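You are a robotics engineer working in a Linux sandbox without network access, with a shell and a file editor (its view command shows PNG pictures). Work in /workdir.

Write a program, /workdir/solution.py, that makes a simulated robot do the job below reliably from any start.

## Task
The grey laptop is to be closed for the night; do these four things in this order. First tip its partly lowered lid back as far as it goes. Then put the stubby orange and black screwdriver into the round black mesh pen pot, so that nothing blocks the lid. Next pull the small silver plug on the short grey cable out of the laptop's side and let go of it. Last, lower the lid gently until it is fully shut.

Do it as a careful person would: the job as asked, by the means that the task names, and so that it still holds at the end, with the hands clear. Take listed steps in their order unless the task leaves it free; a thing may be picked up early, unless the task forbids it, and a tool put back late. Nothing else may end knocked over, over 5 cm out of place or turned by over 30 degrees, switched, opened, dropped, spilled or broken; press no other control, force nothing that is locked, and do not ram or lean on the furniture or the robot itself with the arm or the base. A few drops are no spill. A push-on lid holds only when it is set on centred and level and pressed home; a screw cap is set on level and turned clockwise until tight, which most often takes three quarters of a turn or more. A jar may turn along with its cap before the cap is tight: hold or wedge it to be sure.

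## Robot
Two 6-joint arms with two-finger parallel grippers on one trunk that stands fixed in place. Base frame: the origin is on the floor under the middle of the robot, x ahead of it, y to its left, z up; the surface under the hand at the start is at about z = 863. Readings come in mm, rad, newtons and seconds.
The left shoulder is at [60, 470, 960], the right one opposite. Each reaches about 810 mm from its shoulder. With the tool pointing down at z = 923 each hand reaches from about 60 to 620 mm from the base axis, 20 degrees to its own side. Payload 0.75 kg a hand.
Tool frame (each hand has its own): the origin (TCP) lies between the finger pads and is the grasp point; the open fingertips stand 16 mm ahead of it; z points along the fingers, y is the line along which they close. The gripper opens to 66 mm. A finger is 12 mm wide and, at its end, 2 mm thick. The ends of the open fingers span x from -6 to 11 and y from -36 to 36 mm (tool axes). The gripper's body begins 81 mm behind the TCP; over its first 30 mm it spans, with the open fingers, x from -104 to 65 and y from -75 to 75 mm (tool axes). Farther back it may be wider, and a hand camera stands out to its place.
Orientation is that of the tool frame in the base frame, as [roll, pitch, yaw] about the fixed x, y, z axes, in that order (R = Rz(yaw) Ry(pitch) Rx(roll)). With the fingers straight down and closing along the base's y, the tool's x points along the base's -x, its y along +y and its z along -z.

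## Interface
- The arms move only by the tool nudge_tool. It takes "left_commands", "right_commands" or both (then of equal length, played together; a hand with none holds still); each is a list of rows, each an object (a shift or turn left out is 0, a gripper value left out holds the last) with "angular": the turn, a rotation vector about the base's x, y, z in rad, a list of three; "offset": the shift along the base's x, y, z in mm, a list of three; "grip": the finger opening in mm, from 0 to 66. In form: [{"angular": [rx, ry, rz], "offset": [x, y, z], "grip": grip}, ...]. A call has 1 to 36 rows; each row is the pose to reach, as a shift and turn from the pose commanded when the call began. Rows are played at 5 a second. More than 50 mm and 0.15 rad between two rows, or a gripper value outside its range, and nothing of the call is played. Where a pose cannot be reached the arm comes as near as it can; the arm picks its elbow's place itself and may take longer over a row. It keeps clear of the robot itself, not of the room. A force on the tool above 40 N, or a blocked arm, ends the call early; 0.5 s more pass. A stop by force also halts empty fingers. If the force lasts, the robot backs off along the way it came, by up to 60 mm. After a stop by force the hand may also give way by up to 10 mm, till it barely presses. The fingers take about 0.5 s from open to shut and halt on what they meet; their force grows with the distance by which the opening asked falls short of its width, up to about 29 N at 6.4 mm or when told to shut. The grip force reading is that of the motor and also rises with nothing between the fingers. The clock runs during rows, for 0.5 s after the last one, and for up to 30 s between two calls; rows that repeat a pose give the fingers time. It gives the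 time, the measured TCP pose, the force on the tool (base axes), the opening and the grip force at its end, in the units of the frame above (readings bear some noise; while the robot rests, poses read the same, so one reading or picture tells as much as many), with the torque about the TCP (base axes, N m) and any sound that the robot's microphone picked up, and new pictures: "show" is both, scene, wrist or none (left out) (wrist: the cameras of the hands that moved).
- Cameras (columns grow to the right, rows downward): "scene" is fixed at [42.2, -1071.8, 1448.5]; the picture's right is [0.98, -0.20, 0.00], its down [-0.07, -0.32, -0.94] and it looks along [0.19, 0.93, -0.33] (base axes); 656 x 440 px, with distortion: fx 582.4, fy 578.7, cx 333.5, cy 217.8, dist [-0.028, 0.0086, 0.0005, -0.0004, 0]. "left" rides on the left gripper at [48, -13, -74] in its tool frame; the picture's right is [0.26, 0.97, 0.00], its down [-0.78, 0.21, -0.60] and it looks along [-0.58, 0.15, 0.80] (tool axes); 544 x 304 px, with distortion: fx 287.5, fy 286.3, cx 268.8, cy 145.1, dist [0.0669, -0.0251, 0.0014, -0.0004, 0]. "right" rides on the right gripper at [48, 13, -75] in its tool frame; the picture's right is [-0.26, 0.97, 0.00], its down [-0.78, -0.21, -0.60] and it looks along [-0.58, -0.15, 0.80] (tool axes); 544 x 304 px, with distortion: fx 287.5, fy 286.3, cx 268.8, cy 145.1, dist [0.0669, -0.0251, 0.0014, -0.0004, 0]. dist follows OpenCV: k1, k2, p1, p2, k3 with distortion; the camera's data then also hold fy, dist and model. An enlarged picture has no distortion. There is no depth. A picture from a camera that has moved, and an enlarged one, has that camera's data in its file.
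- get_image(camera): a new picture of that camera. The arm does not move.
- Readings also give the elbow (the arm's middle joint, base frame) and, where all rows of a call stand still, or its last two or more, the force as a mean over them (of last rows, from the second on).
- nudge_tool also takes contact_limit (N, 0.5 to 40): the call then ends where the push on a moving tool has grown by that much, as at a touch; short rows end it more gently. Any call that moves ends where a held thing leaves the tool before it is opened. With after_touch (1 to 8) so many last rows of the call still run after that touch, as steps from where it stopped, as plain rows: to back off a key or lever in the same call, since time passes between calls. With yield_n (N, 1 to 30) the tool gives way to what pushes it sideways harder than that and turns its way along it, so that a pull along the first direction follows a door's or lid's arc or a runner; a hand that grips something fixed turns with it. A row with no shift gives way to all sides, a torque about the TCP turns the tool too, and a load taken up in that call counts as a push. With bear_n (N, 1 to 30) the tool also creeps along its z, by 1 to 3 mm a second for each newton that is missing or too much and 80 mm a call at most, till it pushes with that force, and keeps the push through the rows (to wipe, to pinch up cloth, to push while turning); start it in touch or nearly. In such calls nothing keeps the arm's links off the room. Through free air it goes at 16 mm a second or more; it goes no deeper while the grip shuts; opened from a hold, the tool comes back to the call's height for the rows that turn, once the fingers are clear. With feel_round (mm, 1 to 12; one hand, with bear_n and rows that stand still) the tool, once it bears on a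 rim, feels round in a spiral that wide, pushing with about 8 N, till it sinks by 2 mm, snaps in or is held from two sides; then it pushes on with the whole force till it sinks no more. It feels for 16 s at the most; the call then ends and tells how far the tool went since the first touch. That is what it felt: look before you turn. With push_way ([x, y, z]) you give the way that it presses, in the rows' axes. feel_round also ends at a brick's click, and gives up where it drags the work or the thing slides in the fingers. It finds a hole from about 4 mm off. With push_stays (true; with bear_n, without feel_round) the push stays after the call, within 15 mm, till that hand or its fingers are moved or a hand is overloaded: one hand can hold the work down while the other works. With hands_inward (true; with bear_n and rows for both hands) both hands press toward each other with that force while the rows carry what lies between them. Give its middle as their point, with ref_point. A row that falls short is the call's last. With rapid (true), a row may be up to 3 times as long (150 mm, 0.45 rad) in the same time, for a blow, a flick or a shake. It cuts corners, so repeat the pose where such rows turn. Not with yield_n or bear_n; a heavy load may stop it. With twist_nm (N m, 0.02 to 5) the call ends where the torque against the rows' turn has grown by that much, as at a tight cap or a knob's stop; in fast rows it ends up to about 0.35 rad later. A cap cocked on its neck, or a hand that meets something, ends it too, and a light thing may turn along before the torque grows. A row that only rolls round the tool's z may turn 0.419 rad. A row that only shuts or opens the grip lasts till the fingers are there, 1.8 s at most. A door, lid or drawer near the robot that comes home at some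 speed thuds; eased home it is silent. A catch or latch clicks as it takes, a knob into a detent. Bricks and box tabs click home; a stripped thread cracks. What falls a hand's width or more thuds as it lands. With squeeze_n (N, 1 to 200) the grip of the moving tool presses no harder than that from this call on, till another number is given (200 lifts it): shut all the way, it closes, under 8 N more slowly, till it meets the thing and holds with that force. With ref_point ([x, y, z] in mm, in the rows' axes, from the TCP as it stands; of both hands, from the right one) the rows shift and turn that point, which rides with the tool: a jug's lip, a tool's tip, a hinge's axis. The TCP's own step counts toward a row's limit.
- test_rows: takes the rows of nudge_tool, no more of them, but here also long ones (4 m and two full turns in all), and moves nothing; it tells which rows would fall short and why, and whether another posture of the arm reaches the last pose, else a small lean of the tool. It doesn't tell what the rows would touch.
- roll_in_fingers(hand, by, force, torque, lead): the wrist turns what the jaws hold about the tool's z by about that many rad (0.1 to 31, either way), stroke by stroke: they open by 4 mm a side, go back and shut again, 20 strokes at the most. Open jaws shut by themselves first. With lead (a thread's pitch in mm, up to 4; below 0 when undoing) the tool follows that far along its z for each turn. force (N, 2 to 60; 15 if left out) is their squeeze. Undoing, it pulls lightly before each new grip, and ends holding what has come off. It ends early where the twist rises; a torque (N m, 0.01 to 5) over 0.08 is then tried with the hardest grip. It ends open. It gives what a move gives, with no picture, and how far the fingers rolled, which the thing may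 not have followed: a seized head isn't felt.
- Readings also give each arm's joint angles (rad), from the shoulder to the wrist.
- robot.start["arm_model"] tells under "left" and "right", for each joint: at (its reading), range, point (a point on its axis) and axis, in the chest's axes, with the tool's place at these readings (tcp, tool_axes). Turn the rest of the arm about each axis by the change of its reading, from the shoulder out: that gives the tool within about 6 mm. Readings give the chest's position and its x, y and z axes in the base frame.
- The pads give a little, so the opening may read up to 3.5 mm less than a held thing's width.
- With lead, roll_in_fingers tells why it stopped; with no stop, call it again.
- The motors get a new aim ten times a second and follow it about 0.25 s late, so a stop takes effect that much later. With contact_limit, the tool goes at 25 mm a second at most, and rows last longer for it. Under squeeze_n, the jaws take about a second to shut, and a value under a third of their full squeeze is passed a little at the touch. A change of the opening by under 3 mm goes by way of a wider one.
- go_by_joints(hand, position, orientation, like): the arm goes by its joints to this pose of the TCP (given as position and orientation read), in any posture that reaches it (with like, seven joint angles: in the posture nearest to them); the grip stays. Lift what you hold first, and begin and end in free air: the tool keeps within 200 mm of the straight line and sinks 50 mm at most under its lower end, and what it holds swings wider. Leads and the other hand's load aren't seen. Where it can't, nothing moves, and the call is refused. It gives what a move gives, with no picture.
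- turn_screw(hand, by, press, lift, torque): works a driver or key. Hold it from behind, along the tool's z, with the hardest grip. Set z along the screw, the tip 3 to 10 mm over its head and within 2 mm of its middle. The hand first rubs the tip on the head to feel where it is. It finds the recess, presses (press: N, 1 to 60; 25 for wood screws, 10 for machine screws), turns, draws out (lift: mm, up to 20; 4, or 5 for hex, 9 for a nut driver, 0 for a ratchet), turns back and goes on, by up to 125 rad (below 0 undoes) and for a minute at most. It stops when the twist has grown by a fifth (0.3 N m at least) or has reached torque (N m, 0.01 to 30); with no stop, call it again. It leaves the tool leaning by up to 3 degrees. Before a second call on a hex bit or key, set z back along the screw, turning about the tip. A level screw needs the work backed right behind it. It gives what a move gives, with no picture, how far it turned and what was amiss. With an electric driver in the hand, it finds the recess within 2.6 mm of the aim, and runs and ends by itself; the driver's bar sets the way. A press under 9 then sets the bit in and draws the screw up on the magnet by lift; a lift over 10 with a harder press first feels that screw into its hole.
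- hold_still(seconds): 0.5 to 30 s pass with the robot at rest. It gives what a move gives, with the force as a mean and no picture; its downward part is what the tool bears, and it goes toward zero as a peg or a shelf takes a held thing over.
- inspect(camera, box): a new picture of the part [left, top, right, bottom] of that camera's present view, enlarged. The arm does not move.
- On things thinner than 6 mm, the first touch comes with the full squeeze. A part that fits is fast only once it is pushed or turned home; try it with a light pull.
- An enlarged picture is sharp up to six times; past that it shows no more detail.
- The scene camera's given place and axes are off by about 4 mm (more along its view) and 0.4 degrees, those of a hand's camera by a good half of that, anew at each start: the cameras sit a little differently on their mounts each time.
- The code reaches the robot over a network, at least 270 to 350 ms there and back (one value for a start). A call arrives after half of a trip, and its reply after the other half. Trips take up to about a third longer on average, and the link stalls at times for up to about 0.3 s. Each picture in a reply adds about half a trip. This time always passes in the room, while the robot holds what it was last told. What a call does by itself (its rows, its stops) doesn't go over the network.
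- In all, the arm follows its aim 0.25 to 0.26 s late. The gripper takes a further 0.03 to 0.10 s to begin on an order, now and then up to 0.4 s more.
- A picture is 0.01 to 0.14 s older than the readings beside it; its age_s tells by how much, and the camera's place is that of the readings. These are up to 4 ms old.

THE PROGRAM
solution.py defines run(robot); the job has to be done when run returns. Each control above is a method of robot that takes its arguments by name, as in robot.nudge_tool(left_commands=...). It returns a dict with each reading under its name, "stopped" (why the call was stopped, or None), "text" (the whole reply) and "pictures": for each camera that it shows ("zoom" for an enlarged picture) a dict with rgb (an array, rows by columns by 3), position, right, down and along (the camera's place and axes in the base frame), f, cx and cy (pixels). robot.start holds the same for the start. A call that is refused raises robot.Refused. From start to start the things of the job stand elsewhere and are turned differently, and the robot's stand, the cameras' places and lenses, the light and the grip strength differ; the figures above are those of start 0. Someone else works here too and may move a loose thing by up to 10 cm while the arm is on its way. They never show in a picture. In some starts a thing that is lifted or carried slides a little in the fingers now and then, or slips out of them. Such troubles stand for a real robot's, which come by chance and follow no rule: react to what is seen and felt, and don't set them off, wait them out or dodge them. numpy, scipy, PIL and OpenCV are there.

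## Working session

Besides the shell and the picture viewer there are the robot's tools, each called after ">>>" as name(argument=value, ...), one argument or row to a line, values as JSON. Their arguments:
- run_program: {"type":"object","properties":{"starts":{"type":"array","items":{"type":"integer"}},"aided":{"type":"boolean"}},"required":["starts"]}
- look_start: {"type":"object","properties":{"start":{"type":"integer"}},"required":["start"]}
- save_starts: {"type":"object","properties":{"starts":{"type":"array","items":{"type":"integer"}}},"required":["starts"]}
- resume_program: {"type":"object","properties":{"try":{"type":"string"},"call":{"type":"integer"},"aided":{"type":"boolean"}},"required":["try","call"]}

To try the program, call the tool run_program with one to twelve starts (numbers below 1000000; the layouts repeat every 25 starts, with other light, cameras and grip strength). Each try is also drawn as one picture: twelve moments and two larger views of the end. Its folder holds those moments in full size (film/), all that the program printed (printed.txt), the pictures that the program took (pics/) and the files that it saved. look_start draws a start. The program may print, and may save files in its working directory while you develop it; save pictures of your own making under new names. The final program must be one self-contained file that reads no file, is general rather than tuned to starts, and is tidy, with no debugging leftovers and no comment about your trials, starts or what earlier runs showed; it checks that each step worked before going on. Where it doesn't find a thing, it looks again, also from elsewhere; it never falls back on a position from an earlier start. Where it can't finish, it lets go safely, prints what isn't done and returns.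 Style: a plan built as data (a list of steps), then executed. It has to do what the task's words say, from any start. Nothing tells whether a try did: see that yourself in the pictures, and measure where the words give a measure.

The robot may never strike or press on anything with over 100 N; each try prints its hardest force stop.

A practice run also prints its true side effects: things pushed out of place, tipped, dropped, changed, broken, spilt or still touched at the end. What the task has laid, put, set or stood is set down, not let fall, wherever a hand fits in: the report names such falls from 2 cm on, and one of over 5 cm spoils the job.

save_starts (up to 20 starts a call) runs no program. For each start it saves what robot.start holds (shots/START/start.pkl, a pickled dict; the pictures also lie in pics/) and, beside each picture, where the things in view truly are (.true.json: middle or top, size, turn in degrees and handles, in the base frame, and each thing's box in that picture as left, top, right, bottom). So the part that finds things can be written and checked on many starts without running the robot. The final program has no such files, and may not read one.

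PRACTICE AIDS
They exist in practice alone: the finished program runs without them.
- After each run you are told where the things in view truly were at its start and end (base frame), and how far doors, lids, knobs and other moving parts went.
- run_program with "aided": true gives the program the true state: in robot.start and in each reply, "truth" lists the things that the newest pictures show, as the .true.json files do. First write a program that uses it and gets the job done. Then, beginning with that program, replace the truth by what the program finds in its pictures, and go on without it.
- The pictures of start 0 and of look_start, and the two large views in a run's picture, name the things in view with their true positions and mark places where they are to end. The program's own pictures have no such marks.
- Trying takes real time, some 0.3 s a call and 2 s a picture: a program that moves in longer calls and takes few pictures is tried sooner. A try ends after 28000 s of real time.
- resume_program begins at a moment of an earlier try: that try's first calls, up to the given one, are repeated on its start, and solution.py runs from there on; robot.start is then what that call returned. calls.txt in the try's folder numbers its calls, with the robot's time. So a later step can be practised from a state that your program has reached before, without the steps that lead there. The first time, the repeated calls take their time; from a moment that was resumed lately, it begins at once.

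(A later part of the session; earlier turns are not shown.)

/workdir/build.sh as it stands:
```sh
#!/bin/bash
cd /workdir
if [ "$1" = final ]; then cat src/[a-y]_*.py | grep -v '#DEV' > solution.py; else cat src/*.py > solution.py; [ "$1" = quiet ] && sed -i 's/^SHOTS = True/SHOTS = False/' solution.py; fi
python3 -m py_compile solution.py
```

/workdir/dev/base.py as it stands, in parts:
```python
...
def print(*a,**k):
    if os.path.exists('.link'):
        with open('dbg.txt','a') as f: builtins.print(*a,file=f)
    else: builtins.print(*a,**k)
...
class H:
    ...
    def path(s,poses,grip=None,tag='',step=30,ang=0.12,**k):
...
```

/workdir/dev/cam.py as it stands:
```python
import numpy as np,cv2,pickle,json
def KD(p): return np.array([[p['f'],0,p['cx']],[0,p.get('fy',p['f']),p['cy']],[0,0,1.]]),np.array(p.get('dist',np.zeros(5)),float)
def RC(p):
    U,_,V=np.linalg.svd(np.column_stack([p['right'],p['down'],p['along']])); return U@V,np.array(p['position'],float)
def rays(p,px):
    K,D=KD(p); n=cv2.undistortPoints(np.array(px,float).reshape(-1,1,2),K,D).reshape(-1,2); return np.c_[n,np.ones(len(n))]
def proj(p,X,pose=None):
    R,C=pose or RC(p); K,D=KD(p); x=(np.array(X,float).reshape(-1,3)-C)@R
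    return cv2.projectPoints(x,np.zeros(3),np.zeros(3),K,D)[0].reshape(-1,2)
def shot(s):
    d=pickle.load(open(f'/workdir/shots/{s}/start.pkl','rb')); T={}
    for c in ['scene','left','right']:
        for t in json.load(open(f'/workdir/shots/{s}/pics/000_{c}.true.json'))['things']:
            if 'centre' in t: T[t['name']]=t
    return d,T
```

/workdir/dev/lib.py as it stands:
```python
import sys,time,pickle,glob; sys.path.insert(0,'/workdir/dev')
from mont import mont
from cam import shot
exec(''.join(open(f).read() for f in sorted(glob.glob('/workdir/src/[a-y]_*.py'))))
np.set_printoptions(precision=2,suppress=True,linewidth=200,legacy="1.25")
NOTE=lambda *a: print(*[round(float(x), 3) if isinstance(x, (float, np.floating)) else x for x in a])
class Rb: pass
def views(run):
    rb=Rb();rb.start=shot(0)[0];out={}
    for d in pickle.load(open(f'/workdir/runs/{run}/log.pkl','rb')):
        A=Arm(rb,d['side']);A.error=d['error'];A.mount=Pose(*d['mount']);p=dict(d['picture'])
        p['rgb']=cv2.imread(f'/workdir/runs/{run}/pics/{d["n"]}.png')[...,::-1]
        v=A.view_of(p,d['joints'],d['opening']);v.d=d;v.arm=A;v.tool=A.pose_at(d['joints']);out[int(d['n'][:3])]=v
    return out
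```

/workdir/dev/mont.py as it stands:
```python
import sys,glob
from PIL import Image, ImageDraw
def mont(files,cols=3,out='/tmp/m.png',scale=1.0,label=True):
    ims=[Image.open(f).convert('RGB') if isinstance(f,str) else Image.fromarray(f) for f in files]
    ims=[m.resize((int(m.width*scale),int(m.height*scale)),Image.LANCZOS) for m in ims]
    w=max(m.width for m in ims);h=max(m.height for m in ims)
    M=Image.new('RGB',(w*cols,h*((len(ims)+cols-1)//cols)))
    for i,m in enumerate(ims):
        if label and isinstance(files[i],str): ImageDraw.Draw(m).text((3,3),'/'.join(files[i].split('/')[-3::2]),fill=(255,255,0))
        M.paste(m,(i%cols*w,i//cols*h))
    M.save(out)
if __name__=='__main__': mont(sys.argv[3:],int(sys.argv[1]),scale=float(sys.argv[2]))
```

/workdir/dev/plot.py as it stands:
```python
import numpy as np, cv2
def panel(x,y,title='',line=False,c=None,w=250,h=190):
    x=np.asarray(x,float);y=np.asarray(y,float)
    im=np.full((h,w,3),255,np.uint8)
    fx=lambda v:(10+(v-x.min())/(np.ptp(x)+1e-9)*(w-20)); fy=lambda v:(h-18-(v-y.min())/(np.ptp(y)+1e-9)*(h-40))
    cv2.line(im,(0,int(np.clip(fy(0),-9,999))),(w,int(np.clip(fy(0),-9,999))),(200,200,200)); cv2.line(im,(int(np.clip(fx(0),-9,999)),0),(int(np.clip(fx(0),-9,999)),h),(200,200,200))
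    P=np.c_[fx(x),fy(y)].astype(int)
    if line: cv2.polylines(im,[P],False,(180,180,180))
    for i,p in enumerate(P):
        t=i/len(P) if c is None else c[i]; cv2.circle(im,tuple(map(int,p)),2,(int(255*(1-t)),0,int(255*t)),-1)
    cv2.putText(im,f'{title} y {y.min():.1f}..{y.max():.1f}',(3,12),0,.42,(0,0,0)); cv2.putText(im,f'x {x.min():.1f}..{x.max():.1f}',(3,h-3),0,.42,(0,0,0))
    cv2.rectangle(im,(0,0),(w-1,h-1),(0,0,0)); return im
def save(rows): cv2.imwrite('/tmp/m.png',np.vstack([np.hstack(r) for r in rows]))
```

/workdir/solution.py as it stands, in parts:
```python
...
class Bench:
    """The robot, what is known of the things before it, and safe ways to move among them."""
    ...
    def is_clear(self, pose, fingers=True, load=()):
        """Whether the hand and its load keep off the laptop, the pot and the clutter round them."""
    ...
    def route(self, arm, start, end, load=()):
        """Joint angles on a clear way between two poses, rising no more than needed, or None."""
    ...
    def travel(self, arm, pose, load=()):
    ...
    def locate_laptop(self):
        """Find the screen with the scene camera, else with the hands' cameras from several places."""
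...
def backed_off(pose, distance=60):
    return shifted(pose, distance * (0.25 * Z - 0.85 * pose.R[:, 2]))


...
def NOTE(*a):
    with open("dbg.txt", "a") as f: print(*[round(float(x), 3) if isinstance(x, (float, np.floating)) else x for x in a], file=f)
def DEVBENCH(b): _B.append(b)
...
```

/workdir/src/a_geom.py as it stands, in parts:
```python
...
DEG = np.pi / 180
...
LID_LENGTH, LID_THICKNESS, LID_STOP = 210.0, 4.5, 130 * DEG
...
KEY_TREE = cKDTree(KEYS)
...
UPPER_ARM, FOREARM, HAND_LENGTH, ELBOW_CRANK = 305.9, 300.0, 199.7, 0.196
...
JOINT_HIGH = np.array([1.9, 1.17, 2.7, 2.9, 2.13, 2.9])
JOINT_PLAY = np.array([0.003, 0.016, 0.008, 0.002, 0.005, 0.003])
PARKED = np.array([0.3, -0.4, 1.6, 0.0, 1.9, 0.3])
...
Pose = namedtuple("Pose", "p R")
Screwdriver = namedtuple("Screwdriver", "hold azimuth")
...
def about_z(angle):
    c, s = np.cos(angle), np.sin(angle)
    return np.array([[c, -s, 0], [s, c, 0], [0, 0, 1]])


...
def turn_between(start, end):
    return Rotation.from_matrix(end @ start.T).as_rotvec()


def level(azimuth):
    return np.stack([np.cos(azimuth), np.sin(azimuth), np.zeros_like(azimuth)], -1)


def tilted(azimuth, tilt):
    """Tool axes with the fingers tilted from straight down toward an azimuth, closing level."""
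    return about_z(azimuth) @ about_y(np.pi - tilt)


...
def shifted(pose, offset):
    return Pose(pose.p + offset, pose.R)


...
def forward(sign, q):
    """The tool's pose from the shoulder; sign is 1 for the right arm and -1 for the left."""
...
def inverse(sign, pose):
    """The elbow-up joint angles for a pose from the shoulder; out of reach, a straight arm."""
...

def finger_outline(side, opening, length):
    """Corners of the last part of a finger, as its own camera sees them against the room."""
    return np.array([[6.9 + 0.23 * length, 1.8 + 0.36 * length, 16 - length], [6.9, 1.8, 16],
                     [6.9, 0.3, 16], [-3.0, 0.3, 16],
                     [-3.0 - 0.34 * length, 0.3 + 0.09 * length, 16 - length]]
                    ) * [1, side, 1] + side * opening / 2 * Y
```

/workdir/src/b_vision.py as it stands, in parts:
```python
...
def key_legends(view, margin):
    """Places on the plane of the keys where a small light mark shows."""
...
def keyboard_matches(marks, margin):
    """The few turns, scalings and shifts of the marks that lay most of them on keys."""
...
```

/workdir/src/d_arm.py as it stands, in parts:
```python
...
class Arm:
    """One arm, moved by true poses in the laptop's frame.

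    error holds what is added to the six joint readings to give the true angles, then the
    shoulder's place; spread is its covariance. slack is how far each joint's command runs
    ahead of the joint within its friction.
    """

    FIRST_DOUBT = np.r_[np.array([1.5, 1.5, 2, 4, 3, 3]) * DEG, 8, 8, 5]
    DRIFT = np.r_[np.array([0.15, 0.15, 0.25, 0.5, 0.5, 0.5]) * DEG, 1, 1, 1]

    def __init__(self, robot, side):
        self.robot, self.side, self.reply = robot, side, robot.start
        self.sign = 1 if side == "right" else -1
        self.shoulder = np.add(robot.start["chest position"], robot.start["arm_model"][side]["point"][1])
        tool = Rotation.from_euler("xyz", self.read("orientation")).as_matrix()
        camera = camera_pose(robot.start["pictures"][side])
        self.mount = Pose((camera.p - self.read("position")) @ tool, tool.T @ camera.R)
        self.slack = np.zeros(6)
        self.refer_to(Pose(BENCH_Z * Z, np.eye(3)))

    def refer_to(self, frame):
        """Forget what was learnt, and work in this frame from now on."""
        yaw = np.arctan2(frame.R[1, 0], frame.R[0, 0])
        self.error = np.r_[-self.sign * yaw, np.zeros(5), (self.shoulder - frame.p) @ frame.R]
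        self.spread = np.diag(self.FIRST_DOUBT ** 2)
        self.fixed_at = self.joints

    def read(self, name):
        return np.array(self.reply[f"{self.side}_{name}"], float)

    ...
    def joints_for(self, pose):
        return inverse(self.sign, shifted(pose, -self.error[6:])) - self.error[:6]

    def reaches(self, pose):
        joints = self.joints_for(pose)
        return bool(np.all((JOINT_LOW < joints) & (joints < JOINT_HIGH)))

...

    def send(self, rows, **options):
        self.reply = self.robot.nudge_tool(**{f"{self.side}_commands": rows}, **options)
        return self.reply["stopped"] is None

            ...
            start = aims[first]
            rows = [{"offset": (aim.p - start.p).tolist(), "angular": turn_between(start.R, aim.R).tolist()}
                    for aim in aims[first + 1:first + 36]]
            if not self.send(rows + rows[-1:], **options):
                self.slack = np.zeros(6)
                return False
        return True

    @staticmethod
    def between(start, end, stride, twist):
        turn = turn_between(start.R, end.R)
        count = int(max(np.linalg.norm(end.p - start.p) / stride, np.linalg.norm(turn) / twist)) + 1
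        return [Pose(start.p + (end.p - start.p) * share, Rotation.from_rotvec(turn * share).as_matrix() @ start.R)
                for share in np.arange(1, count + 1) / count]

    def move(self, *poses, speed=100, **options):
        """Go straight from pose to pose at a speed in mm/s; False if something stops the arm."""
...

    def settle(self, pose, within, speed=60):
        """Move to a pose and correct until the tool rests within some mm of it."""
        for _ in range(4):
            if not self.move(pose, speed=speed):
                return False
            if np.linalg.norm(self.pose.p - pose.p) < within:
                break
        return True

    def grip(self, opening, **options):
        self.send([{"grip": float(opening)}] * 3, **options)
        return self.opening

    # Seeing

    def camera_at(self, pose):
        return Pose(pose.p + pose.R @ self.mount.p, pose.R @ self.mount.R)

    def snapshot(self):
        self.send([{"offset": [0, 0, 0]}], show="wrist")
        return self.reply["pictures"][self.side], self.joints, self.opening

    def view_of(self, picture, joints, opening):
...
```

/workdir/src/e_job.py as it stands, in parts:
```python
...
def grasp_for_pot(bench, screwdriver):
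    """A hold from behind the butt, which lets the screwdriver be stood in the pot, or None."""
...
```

View /tmp/m.png

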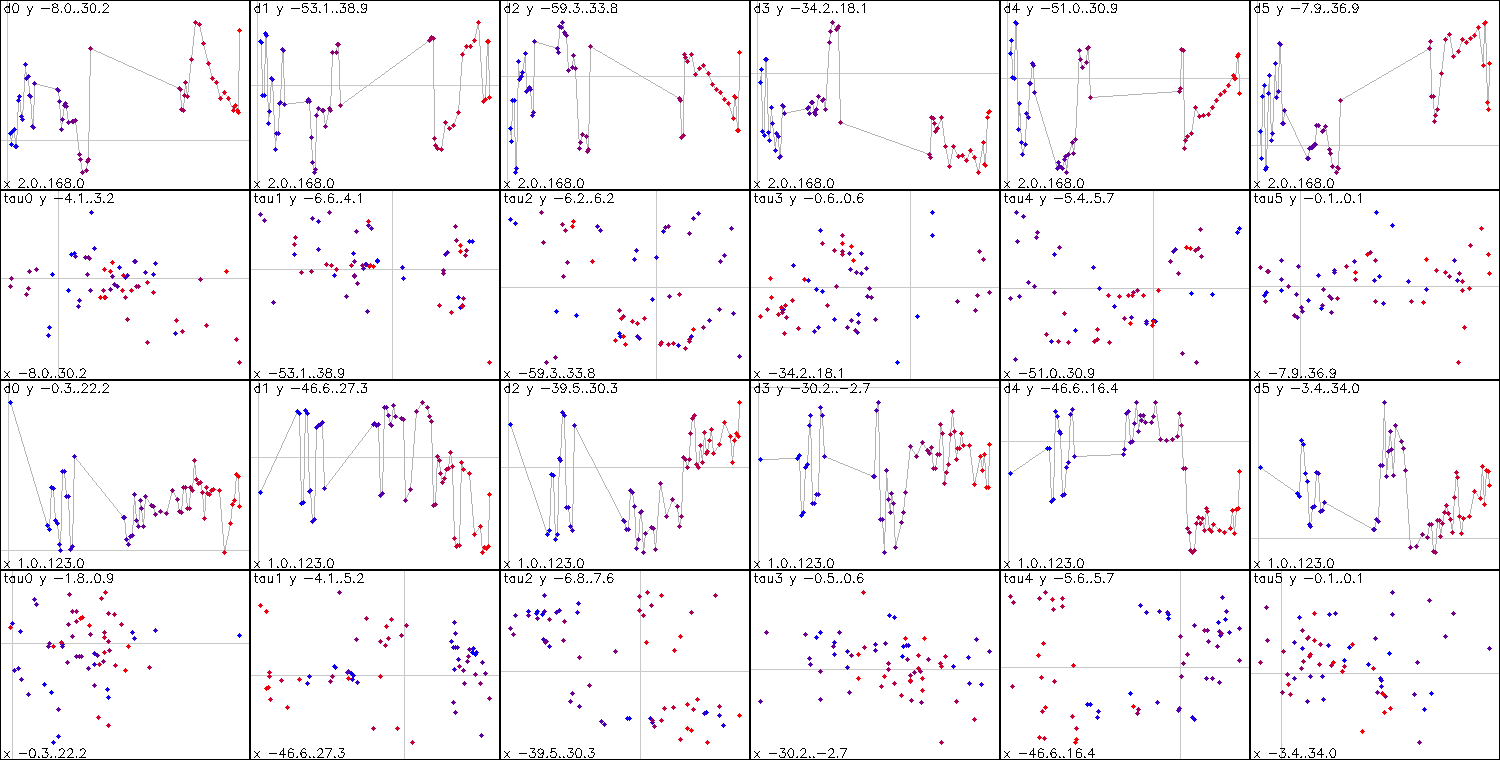

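```bash
cd /workdir && cat > dev/t_cmd.py <<'E'
exec(open('/workdir/dev/lib.py').read())
from plot import *
run=sys.argv[1]; s=int(run.split('start')[1])
rb=Rb();rb.start=shot(s%25)[0]
C=pickle.load(open(f'/workdir/runs/{run}/calls.pkl','rb'))
R=[]
for r,side in enumerate(('left','right')):
    A=Arm(rb,side)
    CC=[c for c in C if c['side']==side]
    Q=np.array([inverse(A.sign,shifted(Pose(c['position'],Rotation.from_euler('xyz',c['orientation']).as_matrix()),-A.shoulder)) for c in CC])
    print('ik vs read', ((Q-np.array([np.delete(c['joint angles'],2) for c in CC]))*1000).std(0))
    def cmds(v):
        cmd=Pose(A.read('position')+v[:3],Rotation.from_rotvec(v[3:6]/1000).as_matrix()@Rotation.from_euler('xyz',A.read('orientation')).as_matrix());out=[]
        for c in CC:
            ps=[Pose(cmd.p+row.get('offset',np.zeros(3)),Rotation.from_rotvec(row.get('angular',np.zeros(3))).as_matrix()@cmd.R) for row in c['k'][side+'_commands']]
            cmd=ps[-1]; out.append([inverse(A.sign,shifted(p,-A.shoulder)) for p in ps])
        return out
    def lever(q):
        p=forward(A.sign,q); rad=level(A.sign*q[0]); h=p.R[:,2]@rad
        a,b=np.sin(q[1]+ELBOW_CRANK),np.sin(q[1]+q[2])
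        return np.array([0,a*1.3+b*.8+.2*h,b*.8+.2*h,0,0,0])
    cache={}
    def res(v):
        k=tuple(v[:6])
        if k not in cache: cache[k]=cmds(v)
        q=A.joints;out=[]
        for qs,qa in zip(cache[k],Q):
            L=lever(qa); w=(v[6:12]+np.r_[0,v[12:14],0,0,0]*abs(L))/1000; sag=np.r_[0,v[14:16],0,0,0]*L/1000
            for qc in qs: q=np.clip(q,qc+sag-w,qc+sag+w)
            out.append(qa-q); q=qa
        return np.array(out).ravel()*1000
    f=least_squares(res,np.r_[np.zeros(6),3,16,8,2,5,3,0,0,0,0],loss='soft_l1',max_nfev=25)
    print(side,'start off',f.x[:6],'w',f.x[6:12],'wl',f.x[12:14],'sag',f.x[14:],'res',f.fun.reshape(-1,6).std(0), A.read('position'),A.read('orientation'))
    D=(np.array([qs[-1] for qs in cmds(f.x)])-Q)*1000; N=np.arange(len(D))
    R+=[[panel(N,D[:,j],f'd{j}',True) for j in range(6)],[panel(N,f.fun.reshape(-1,6)[:,j],f'res{j}') for j in range(6)]]
    L=np.array([lever(q) for q in Q])
    R+=[[panel(Q[:,j] if j not in(1,2) else L[:,j],D[:,j],f'd{j} vs lever') for j in range(6)]]
save(R)
E
python3 dev/t_cmd.py 008_start0
```

```text
ik vs read [0.79 0.99 1.73 1.3  1.38 1.4 ]
left start off [ -1.48   3.24   6.86 -18.15  -8.81   0.25] w [ 3.14  9.79 -6.61  2.19  4.12  2.6 ] wl [ 6.29 16.77] sag [13.29 10.96] res [3.21 3.06 4.47 2.64 3.89 3.56] [ 265.4  117.4 1188.5] [ 3.13 -0.01 -3.14]
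ik vs read [0.8  0.94 1.39 0.95 1.34 1.17]
right start off [-1.26 -2.16  6.77 15.82 -9.89  2.28] w [ 2.27 15.57 -3.43  2.22  4.43  4.76] wl [ 2.82 14.93] sag [13.36 11.76] res [1.94 2.51 4.58 2.83 3.5  3.6 ] [ 255.5 -136.7 1188.5] [-3.13 -0.    3.14]
```

View /tmp/m.png

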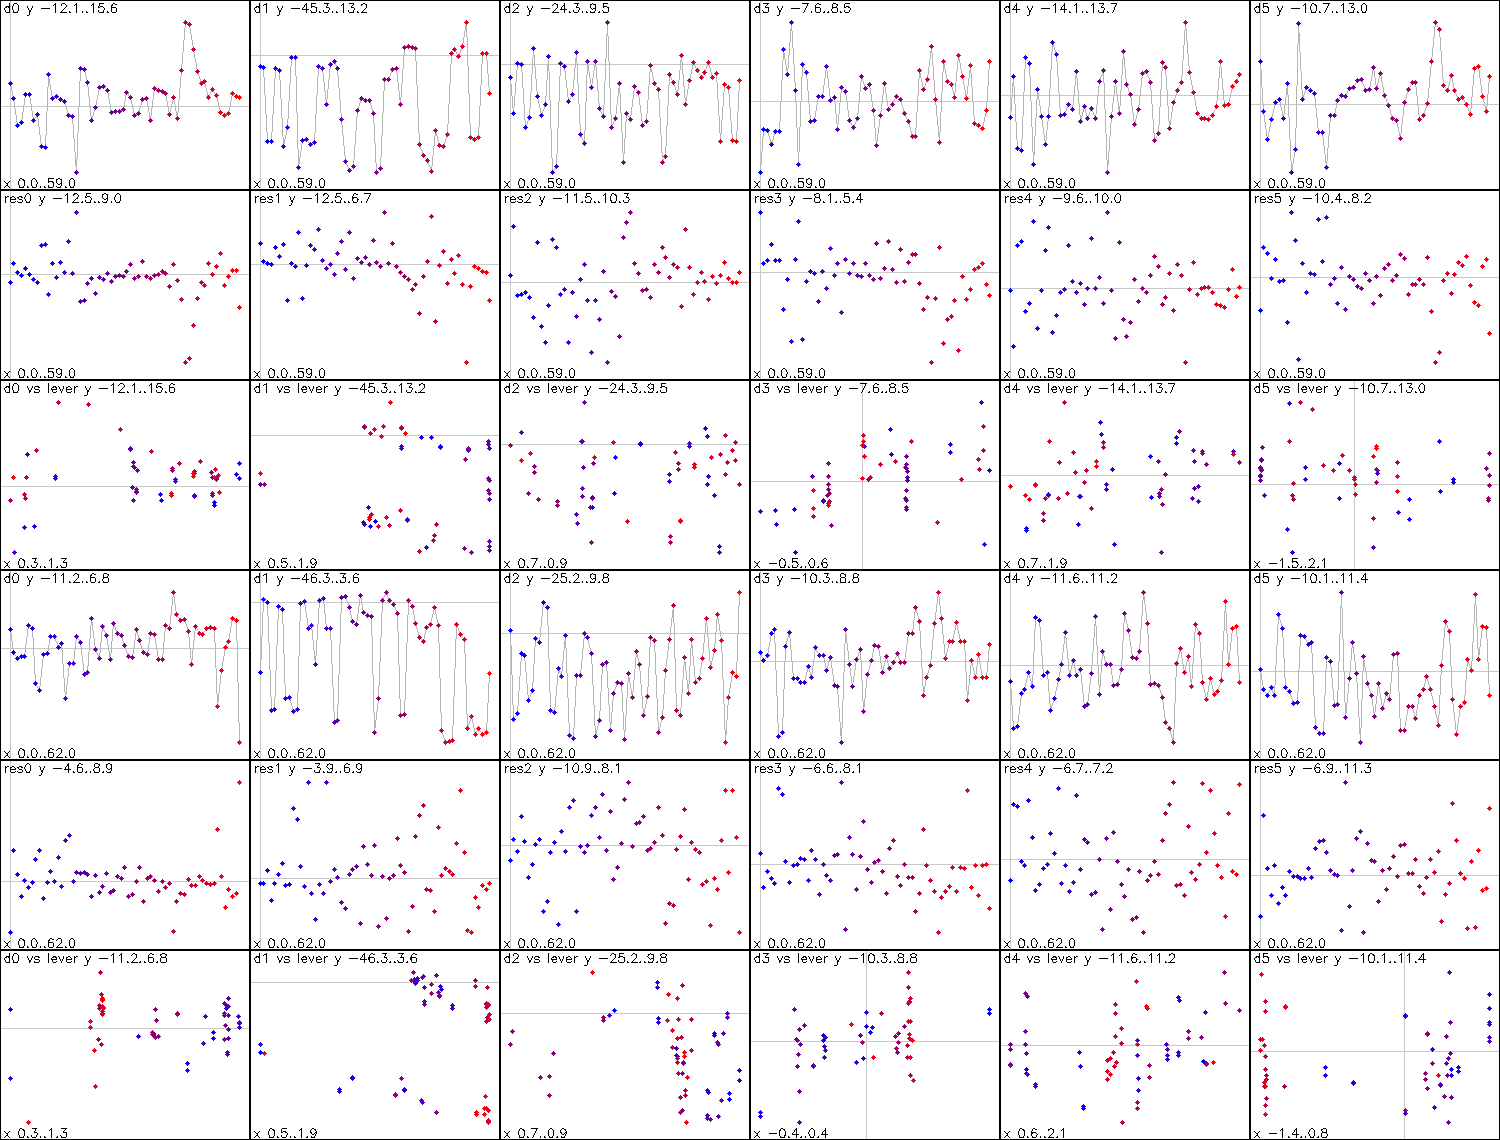

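```bash
cd /workdir && python3 - <<'E'
s=open('src/d_arm.py').read()
s=s.replace('''shoulder's place; spread is its covariance. slack is how far each joint's command runs
    ahead of the joint within its friction.''','''shoulder's place; spread is its covariance. aim is the pose last commanded. leads is how
    far a joint's command must run ahead of it, as its angle falls and as it rises.''')
s=s.replace('''        self.slack = np.zeros(6)
        self.refer_to''','''        self.aim = self.command(self.joints)
        self.leads, self.rising = np.array([-JOINT_PLAY, JOINT_PLAY]), np.zeros(6, int)
        self.refer_to''')
a=s.index('    def send(self'); b=s.index('    @staticmethod')
s=s[:a]+'''    def command(self, joints):
        return forward(self.sign, joints - sag(joints))

    def send(self, aims, grip=None, **options):
        rows = [{"offset": (aim.p - self.aim.p).tolist(),
                 "angular": turn_between(self.aim.R, aim.R).tolist()} for aim in aims]
        if grip is not None:
            rows[0]["grip"] = float(grip)
        self.reply = self.robot.nudge_tool(**{f"{self.side}_commands": rows}, **options)
        self.aim = self.command(self.joints) if self.reply["stopped"] else aims[-1]
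        return not self.reply["stopped"]

    def rest(self, rows=1, **options):
        """Take the strain off the joints, so that they do not creep."""
        return self.send(self.between(self.aim, self.command(self.joints + self.leads.mean(0)), 48, 0.145)[:1] * rows, **options)

    def play(self, path, **options):
        """Go through joint angles, one set a row, leading each joint by its friction."""
        trailing, aims = self.joints, [self.aim]
        lead = inverse(self.sign, self.aim) + sag(trailing) - trailing
        for joints in [*path, path[-1]]:
            step = joints - trailing
            self.rising = (step > 0).astype(int)
            lead += np.minimum(abs(step) / 0.002, 1) * (self.rising.choose(self.leads) - lead)
            aims += self.between(aims[-1], self.command(joints + lead), 48, 0.145)
            trailing = trailing + 0.6 * step
        return all(self.send(aims[first:first + 36], **options) for first in range(1, len(aims), 36))

'''+s[b:]
a=s.index('    def settle(self'); b=s.index('    # Seeing')
s=s[:a]+'''    def settle(self, pose, within, speed=60):
        """Move to a pose and correct until the tool rests within some mm of it."""
        for _ in range(4):
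            if not self.move(pose, speed=speed):
                return False
            self.leads[self.rising, range(6)] += GAIN * np.clip(self.joints_for(pose) - self.joints, -0.008, 0.008)
            if np.linalg.norm(self.pose.p - pose.p) < within:
                break
        return True

    def grip(self, opening, **options):
        self.rest(3, grip=opening, **options)
        return self.opening

'''+s[b:]
s=s.replace('''self.send([{"offset": [0, 0, 0]}], show="wrist")''','''self.rest(show="wrist")''')
open('src/d_arm.py','w').write(s)
s=open('src/a_geom.py').read()
s=s.replace('[0.003, 0.016, 0.008, 0.002, 0.005, 0.003])','[0.0025, 0.019, 0.008, 0.002, 0.004, 0.003])\nGAIN = 0.6')
s=s.replace('''def finger_outline''','''def sag(q):
    """How far the arm's own weight draws its joints past their commands."""
    forearm = np.sin(q[1] + q[2]) + 0.25 * np.sin(q[1] + q[2] + q[4])
    return np.array([0, 0.0173 * np.sin(q[1] + ELBOW_CRANK) + 0.0107 * forearm, 0.009 * forearm, 0, 0, 0])


def finger_outline''')
open('src/a_geom.py','w').write(s)
E
cat > dev/x_ctrl.py <<'E'
def _run(robot):
    bench = Bench(robot); DEVBENCH(bench); bench.locate_laptop()
    rng = np.random.default_rng(1)
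    for arm in (bench.left, bench.right):
        n = 0
        while n < 7:
            place = [rng.uniform(-260, -170), rng.uniform(-60, 120), 110] if n < 5 or arm is bench.left else [-60, -260, 150]
            pose = Pose(np.array(place, float), tilted(rng.uniform(-3, 3), rng.uniform(0, .7)))
            if not all(arm.reaches(p) and bench.is_clear(p) for p in (pose, backed_off(pose))) or bench.route(arm, arm.pose, backed_off(pose)) is None: continue
            n += 1
            bench.travel(arm, backed_off(pose)); out = [arm.pose.p - backed_off(pose).p]
            mv = arm.move
            def move(p, **k): r = mv(p, **k); out.append(arm.pose.p - p.p); return r
            arm.move = move
            arm.rest(); out.append("|"); arm.settle(backed_off(pose, 35), 1.2); arm.rest(); out.append("|")
            arm.settle(pose, 1.2, speed=40); arm.rest(3); out += ["rest", arm.pose.p - pose.p]; arm.rest(8); out.append(arm.pose.p - pose.p)
            del arm.move
            NOTE("T", arm.side[0], *[o if isinstance(o, str) else o.round(1) for o in out])
E
./build.sh; cat dev/x_ctrl.py >> solution.py
```

```text
(no output)
```

>>> run_program(
  starts=[3],
  aided=true,
)

```text
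start 3: the program crashed; ended at 131 s after 75 calls; force stops 0; side effects: none; picture: runs/009_start3/film.png
truly, at the start (base frame, mm): laptop lid middle [425.0, 103.0, 975.0], turned to 70.0 degrees (shut 0.0, open 130.0); stubby screwdriver middle [292.0, 125.0, 892.0], turned 111.0 degrees; pen pot top [275.0, -123.0, 867.0], turned -90.0 degrees; silver adapter plug middle [480.0, -53.0, 870.0], turned 23.0 degrees; ring mint middle [443.0, -404.0, 990.0], turned -90.0 degrees; cardboard shuttle plate middle [465.0, -435.0, 990.0], turned to -0.0 degrees (shut -60.0, open 110.0); cardboard mint feeder middle [478.0, -456.0, 985.0], turned -90.0 degrees; yellow sensor jumper wire middle [383.0, -320.0, 954.0]; orange sensor jumper wire middle [392.0, -323.0, 947.0]; brown servo wire middle [369.0, -506.0, 896.0]; red servo wire middle [369.0, -509.0, 896.0]; yellow servo wire middle [370.0, -512.0, 895.0]; violet sensor jumper wire middle [401.0, -315.0, 944.0]; grey sensor jumper wire middle [409.0, -318.0, 943.0]; teal link wire middle [341.0, -331.0, 909.0]; teal servo jumper wire middle [337.0, -401.0, 882.0]
truly, at the end (base frame, mm): laptop lid middle [425.0, 103.0, 975.0], turned to 70.0 degrees (shut 0.0, open 130.0); stubby screwdriver middle [292.0, 125.0, 892.0], turned 111.0 degrees; pen pot top [275.0, -123.0, 867.0], turned -90.0 degrees; silver adapter plug middle [480.0, -53.0, 870.0], turned 23.0 degrees; menu key middle [323.0, 134.0, 876.0], slid to -0.0 (shut 0.0, open 1.0); left alt key middle [315.0, 154.0, 876.0], slid to -0.0 (shut 0.0, open 1.0); left ctrl key middle [307.0, 172.0, 876.0], slid to -0.0 (shut 0.0, open 1.0); fn key middle [300.0, 189.0, 876.0], slid to -0.0 (shut 0.0, open 1.0); z key middle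 [333.0, 157.0, 876.0], slid to -0.0 (shut 0.0, open 1.0); x key middle [340.0, 139.0, 876.0], slid to -0.0 (shut 0.0, open 1.0); space key middle [347.0, 80.0, 876.0], slid to -0.0 (shut 0.0, open 1.0); c key middle [348.0, 122.0, 876.0], slid to -0.0 (shut 0.0, open 1.0); left shift key middle [321.0, 185.0, 876.0], slid to -0.0 (shut 0.0, open 1.0); v key middle [355.0, 104.0, 876.0], slid to -0.0 (shut 0.0, open 1.0); s key middle [353.0, 155.0, 876.0], slid to -0.0 (shut 0.0, open 1.0); grey laptop middle [356.0, 74.0, 869.0], turned -67.0 degrees
truly, parts that move: laptop lid turns from 0 (shut) to 130 (open) degrees: 70 at the start, 70 to 70 on the way, 70 at the end; cardboard shuttle plate turns from -60 (shut) to 110 (open) degrees: -0 at the start, -0 to -0 on the way, -0 at the end; fn key slides from 0 (shut) to 1 (open) mm: -0 at the start, -0 to -0 on the way, -0 at the end; left ctrl key slides from 0 (shut) to 1 (open) mm: -0 at the start, -0 to -0 on the way, -0 at the end; left alt key slides from 0 (shut) to 1 (open) mm: -0 at the start, -0 to -0 on the way, -0 at the end; left shift key slides from 0 (shut) to 1 (open) mm: -0 at the start, -0 to -0 on the way, -0 at the end; menu key slides from 0 (shut) to 1 (open) mm: -0 at the start, -0 to -0 on the way, -0 at the end; z key slides from 0 (shut) to 1 (open) mm: -0 at the start, -0 to -0 on the way, -0 at the end
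Traceback (most recent call last):
  File "solution.py", line 1135, in run
    try: _run(_Spy(robot))
         ~~~~^^^^^^^^^^^^^
  File "solution.py", line 1148, in _run
    bench.travel(arm, backed_off(pose)); out = [arm.pose.p - backed_off(pose).p]
    ~~~~~~~~~~~~^^^^^^^^^^^^^^^^^^^^^^^
  File "solution.py", line 691, in travel
    self.park(self.busy)
    ~~~~~~~~~^^^^^^^^^^^
  File "solution.py", line 700, in park
    self.travel(arm, arm.pose_at(PARKED))
    ~~~~~~~~~~~^^^^^^^^^^^^^^^^^^^^^^^^^^
  File "solution.py", line 695, in travel
    raise Trouble("the arm has no clear way")
<run_path>.Trouble: the arm has no clear way
```

```bash
cd /workdir && grep '^T\|ODD\|real' runs/009_start3/dbg.txt | tr -s ' '
```

```text
T l [ 1.6 -0.4 -1.3] | [ 1.1 -0.7 -3.6] [ 0.5 -0.3 -1.8] [ 0.2 -0.4 -0.2] | [-0.9 -0.3 -1.8] [ 1.2 0.6 -0.5] [ 0.5 -1.2 0.6] [-1.3 -0.8 1.5] rest [-0.6 -0.8 1.5] [-0.8 -1.1 2.1]
T l [2.7 0.9 2.5] | [ 2.2 0.4 -4.1] [0.8 0.5 0.5] | [-0.8 -0.1 -2.4] [-0.4 -0. -1.7] [0.9 0.1 0.9] [ 0.2 -0.8 1.6] rest [-0.4 -0.9 2.6] [-0.4 -0.9 2.6]
T l [0. 0.1 1.3] | [ 0.7 -0.3 -0.7] | [ 1.2 0.1 -0.7] [ 0.3 0. -0.9] rest [ 0.4 -0. -0.9] [ 0.4 0. -0.1]
T l [0.7 1.3 4.6] | [ 0. -0.3 1.5] [ 0.5 0.2 -1.2] [-0.1 1.4 0.7] [-0.1 0.1 -2. ] | [-0.3 0.6 3. ] [ 0.7 -0.5 0.7] rest [ 0.7 -0.5 1.3] [ 0.7 -0.5 1.3]
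T l [-1.3 1.5 0.7] | [-1. 0.5 -0.9] [-1.4 0.2 -2. ] [-1.9 0.6 -1.3] [-0.3 -0. -1. ] | [ 1.6 -0.8 0.3] [ 0.5 -0.6 -1.4] [-1.2 1.6 -1.8] [ 0.3 1. -0.4] rest [-0.3 1.3 0. ] [-0.3 1.3 0. ]
T l [1.3 0.8 0.4] | [ 0.1 1. -0.8] [ 0.6 -2. 0.4] [-0.6 1.8 2.1] [ 0.1 1.2 -1. ] | [ 0.7 -0.7 -0.7] [ 0.5 -1. 0.3] rest [ 0.9 -1.1 0.3] [ 0.9 -1.1 0.3]
T l [-0.1 0.4 0.7] | [-0. -0.4 -0.1] | [-2.1 0.3 0.5] [-0.9 0.2 0.6] rest [-0.9 0.5 0.8] [-1. 0.1 1.2]
real 134.621 cpu 0.798
```

```bash
cd /workdir && sed -i 's/GAIN \* np.clip/0.6 * np.clip/' src/d_arm.py && sed -i '/^GAIN/d' src/a_geom.py && cat > dev/t_fix.py <<'E'
exec(open('/workdir/dev/lib.py').read())
V=views('008_start0'); v=V[86]; A=V[83].arm
w=A.view_of(v.picture,v.d['joints'],v.d['opening'])
m=key_legends(w,20); g=KEY_TREE.query(m)[0]; print(len(m),np.sort(g).round(1))
for p in keyboard_matches(m,20): print((p-m).mean(0), np.exp(-KEY_TREE.query(p)[0]**2/18).sum())
print(np.exp(-g**2/18).sum())
E
python3 dev/t_fix.py
cat > dev/t_cov.py <<'E'
exec(open('/workdir/dev/lib.py').read())
rb=Rb();rb.start=shot(0)[0]
for px in (455,505):
  for py in (16,66,116):
    B=Bench(rb);B.frame=Pose(np.array([px,py,863.]),about_z(23*DEG));B.lid=LID_STOP;B.pot=np.array([-259,-150,0.])
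    for A in (B.left,B.right): A.refer_to(B.frame)
    for y in (-60,20,90):
        o=''
        for az in range(-180,180,10):
            g=grasp_for_pot(B,Screwdriver(np.array([-172,y,29.3]),az*DEG)); o+=('|' if az%90==0 else '')+('.' if g is None else (g[0].side[0].upper() if g[1]>37*DEG else g[0].side[0]))
        print(px,py,'%4d'%y,o)
E
python3 dev/t_cov.py
```

```text
63 [ 0.1  0.6  0.7  0.7  0.7  0.8  0.8  0.9  0.9  0.9  0.9  0.9  0.9  1.   1.   1.   1.1  1.1  1.1  1.2  1.2  1.2  1.2  1.2  1.2  1.2  1.2  1.2  1.2  1.2  1.2  1.3  1.3  1.3  1.3  1.4  1.4  1.4  1.5
  1.5  1.5  1.5  1.5  1.5  1.6  1.6  1.6  1.6  1.7  1.7  1.7  1.7  1.8  2.   2.   2.   2.   2.2  2.3  2.3 18.7 25.  36.6]
[ 0. 20.  0.] 55.606461956179
[ 0. 20.  0.] 43.639027093997576
[-0. 20.  0.] 41.84553967107978
[-0. 20.  0.] 41.490441814207244
[ 0. 20.  0.] 39.66439723854588
54.090536262592096
455 16  -60 |rrrrrrrrR|RRRRRR...|.........|....RRRRr
455 16   20 |.........|.rRRRRrrr|rrrrrrRRr|RRRRRRRr.
455 16   90 |.........|....RRrrr|rrrrRRRRR|RRRRRR...
455 66  -60 |.........|rRRRRR...|.........|....RRRr.
455 66   20 |.........|....RRrrr|rrrrRrRRr|RRRRRr...
455 66   90 |.........|......rrr|rrrrRRRRR|RRRR.....
455 116  -60 |.........|...RRR...|.........|....Rr...
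455 116   20 |.........|......rrr|rrrrRrRRr|RRRR.....
455 116   90 |.........|.........|rrrrRRRRR|RRR......
505 16  -60 |.......rr|RRRRRR...|.........|....RRrr.
505 16   20 |.........|..rRRRrrr|rrrrRrRRr|RRRRRr...
505 16   90 |.........|.....Rrrr|rrrrRRRRR|RRRR.....
505 66  -60 |.........|.rRRRR...|.........|....Rr...
505 66   20 |.........|....RRrrr|rrrrRrRRr|RRRR.....
505 66   90 |.........|.......rr|rrrrRRRRR|RRR......
505 116  -60 |.........|....RR...|.........|.........
505 116   20 |.........|......rrr|rrrrRrRRr|RRR......
505 116   90 |.........|.........|..rrRRRRR|RR.......
```

```bash
cd /workdir/runs/008_start0/pics; python3 /workdir/dev/mont.py 3 0.8 $(sed -n '/STEP pull/,/STEP shut/p' ../dbg.txt | awk '/^  fix/{print $4".png"}') $(sed -n '/STEP shut/,$p' ../dbg.txt | awk '/^  pic.*left/{print $2".png"}' | sed -n '1p;2p;8p;11p') 199_left.png
```

```text
(no output)
```

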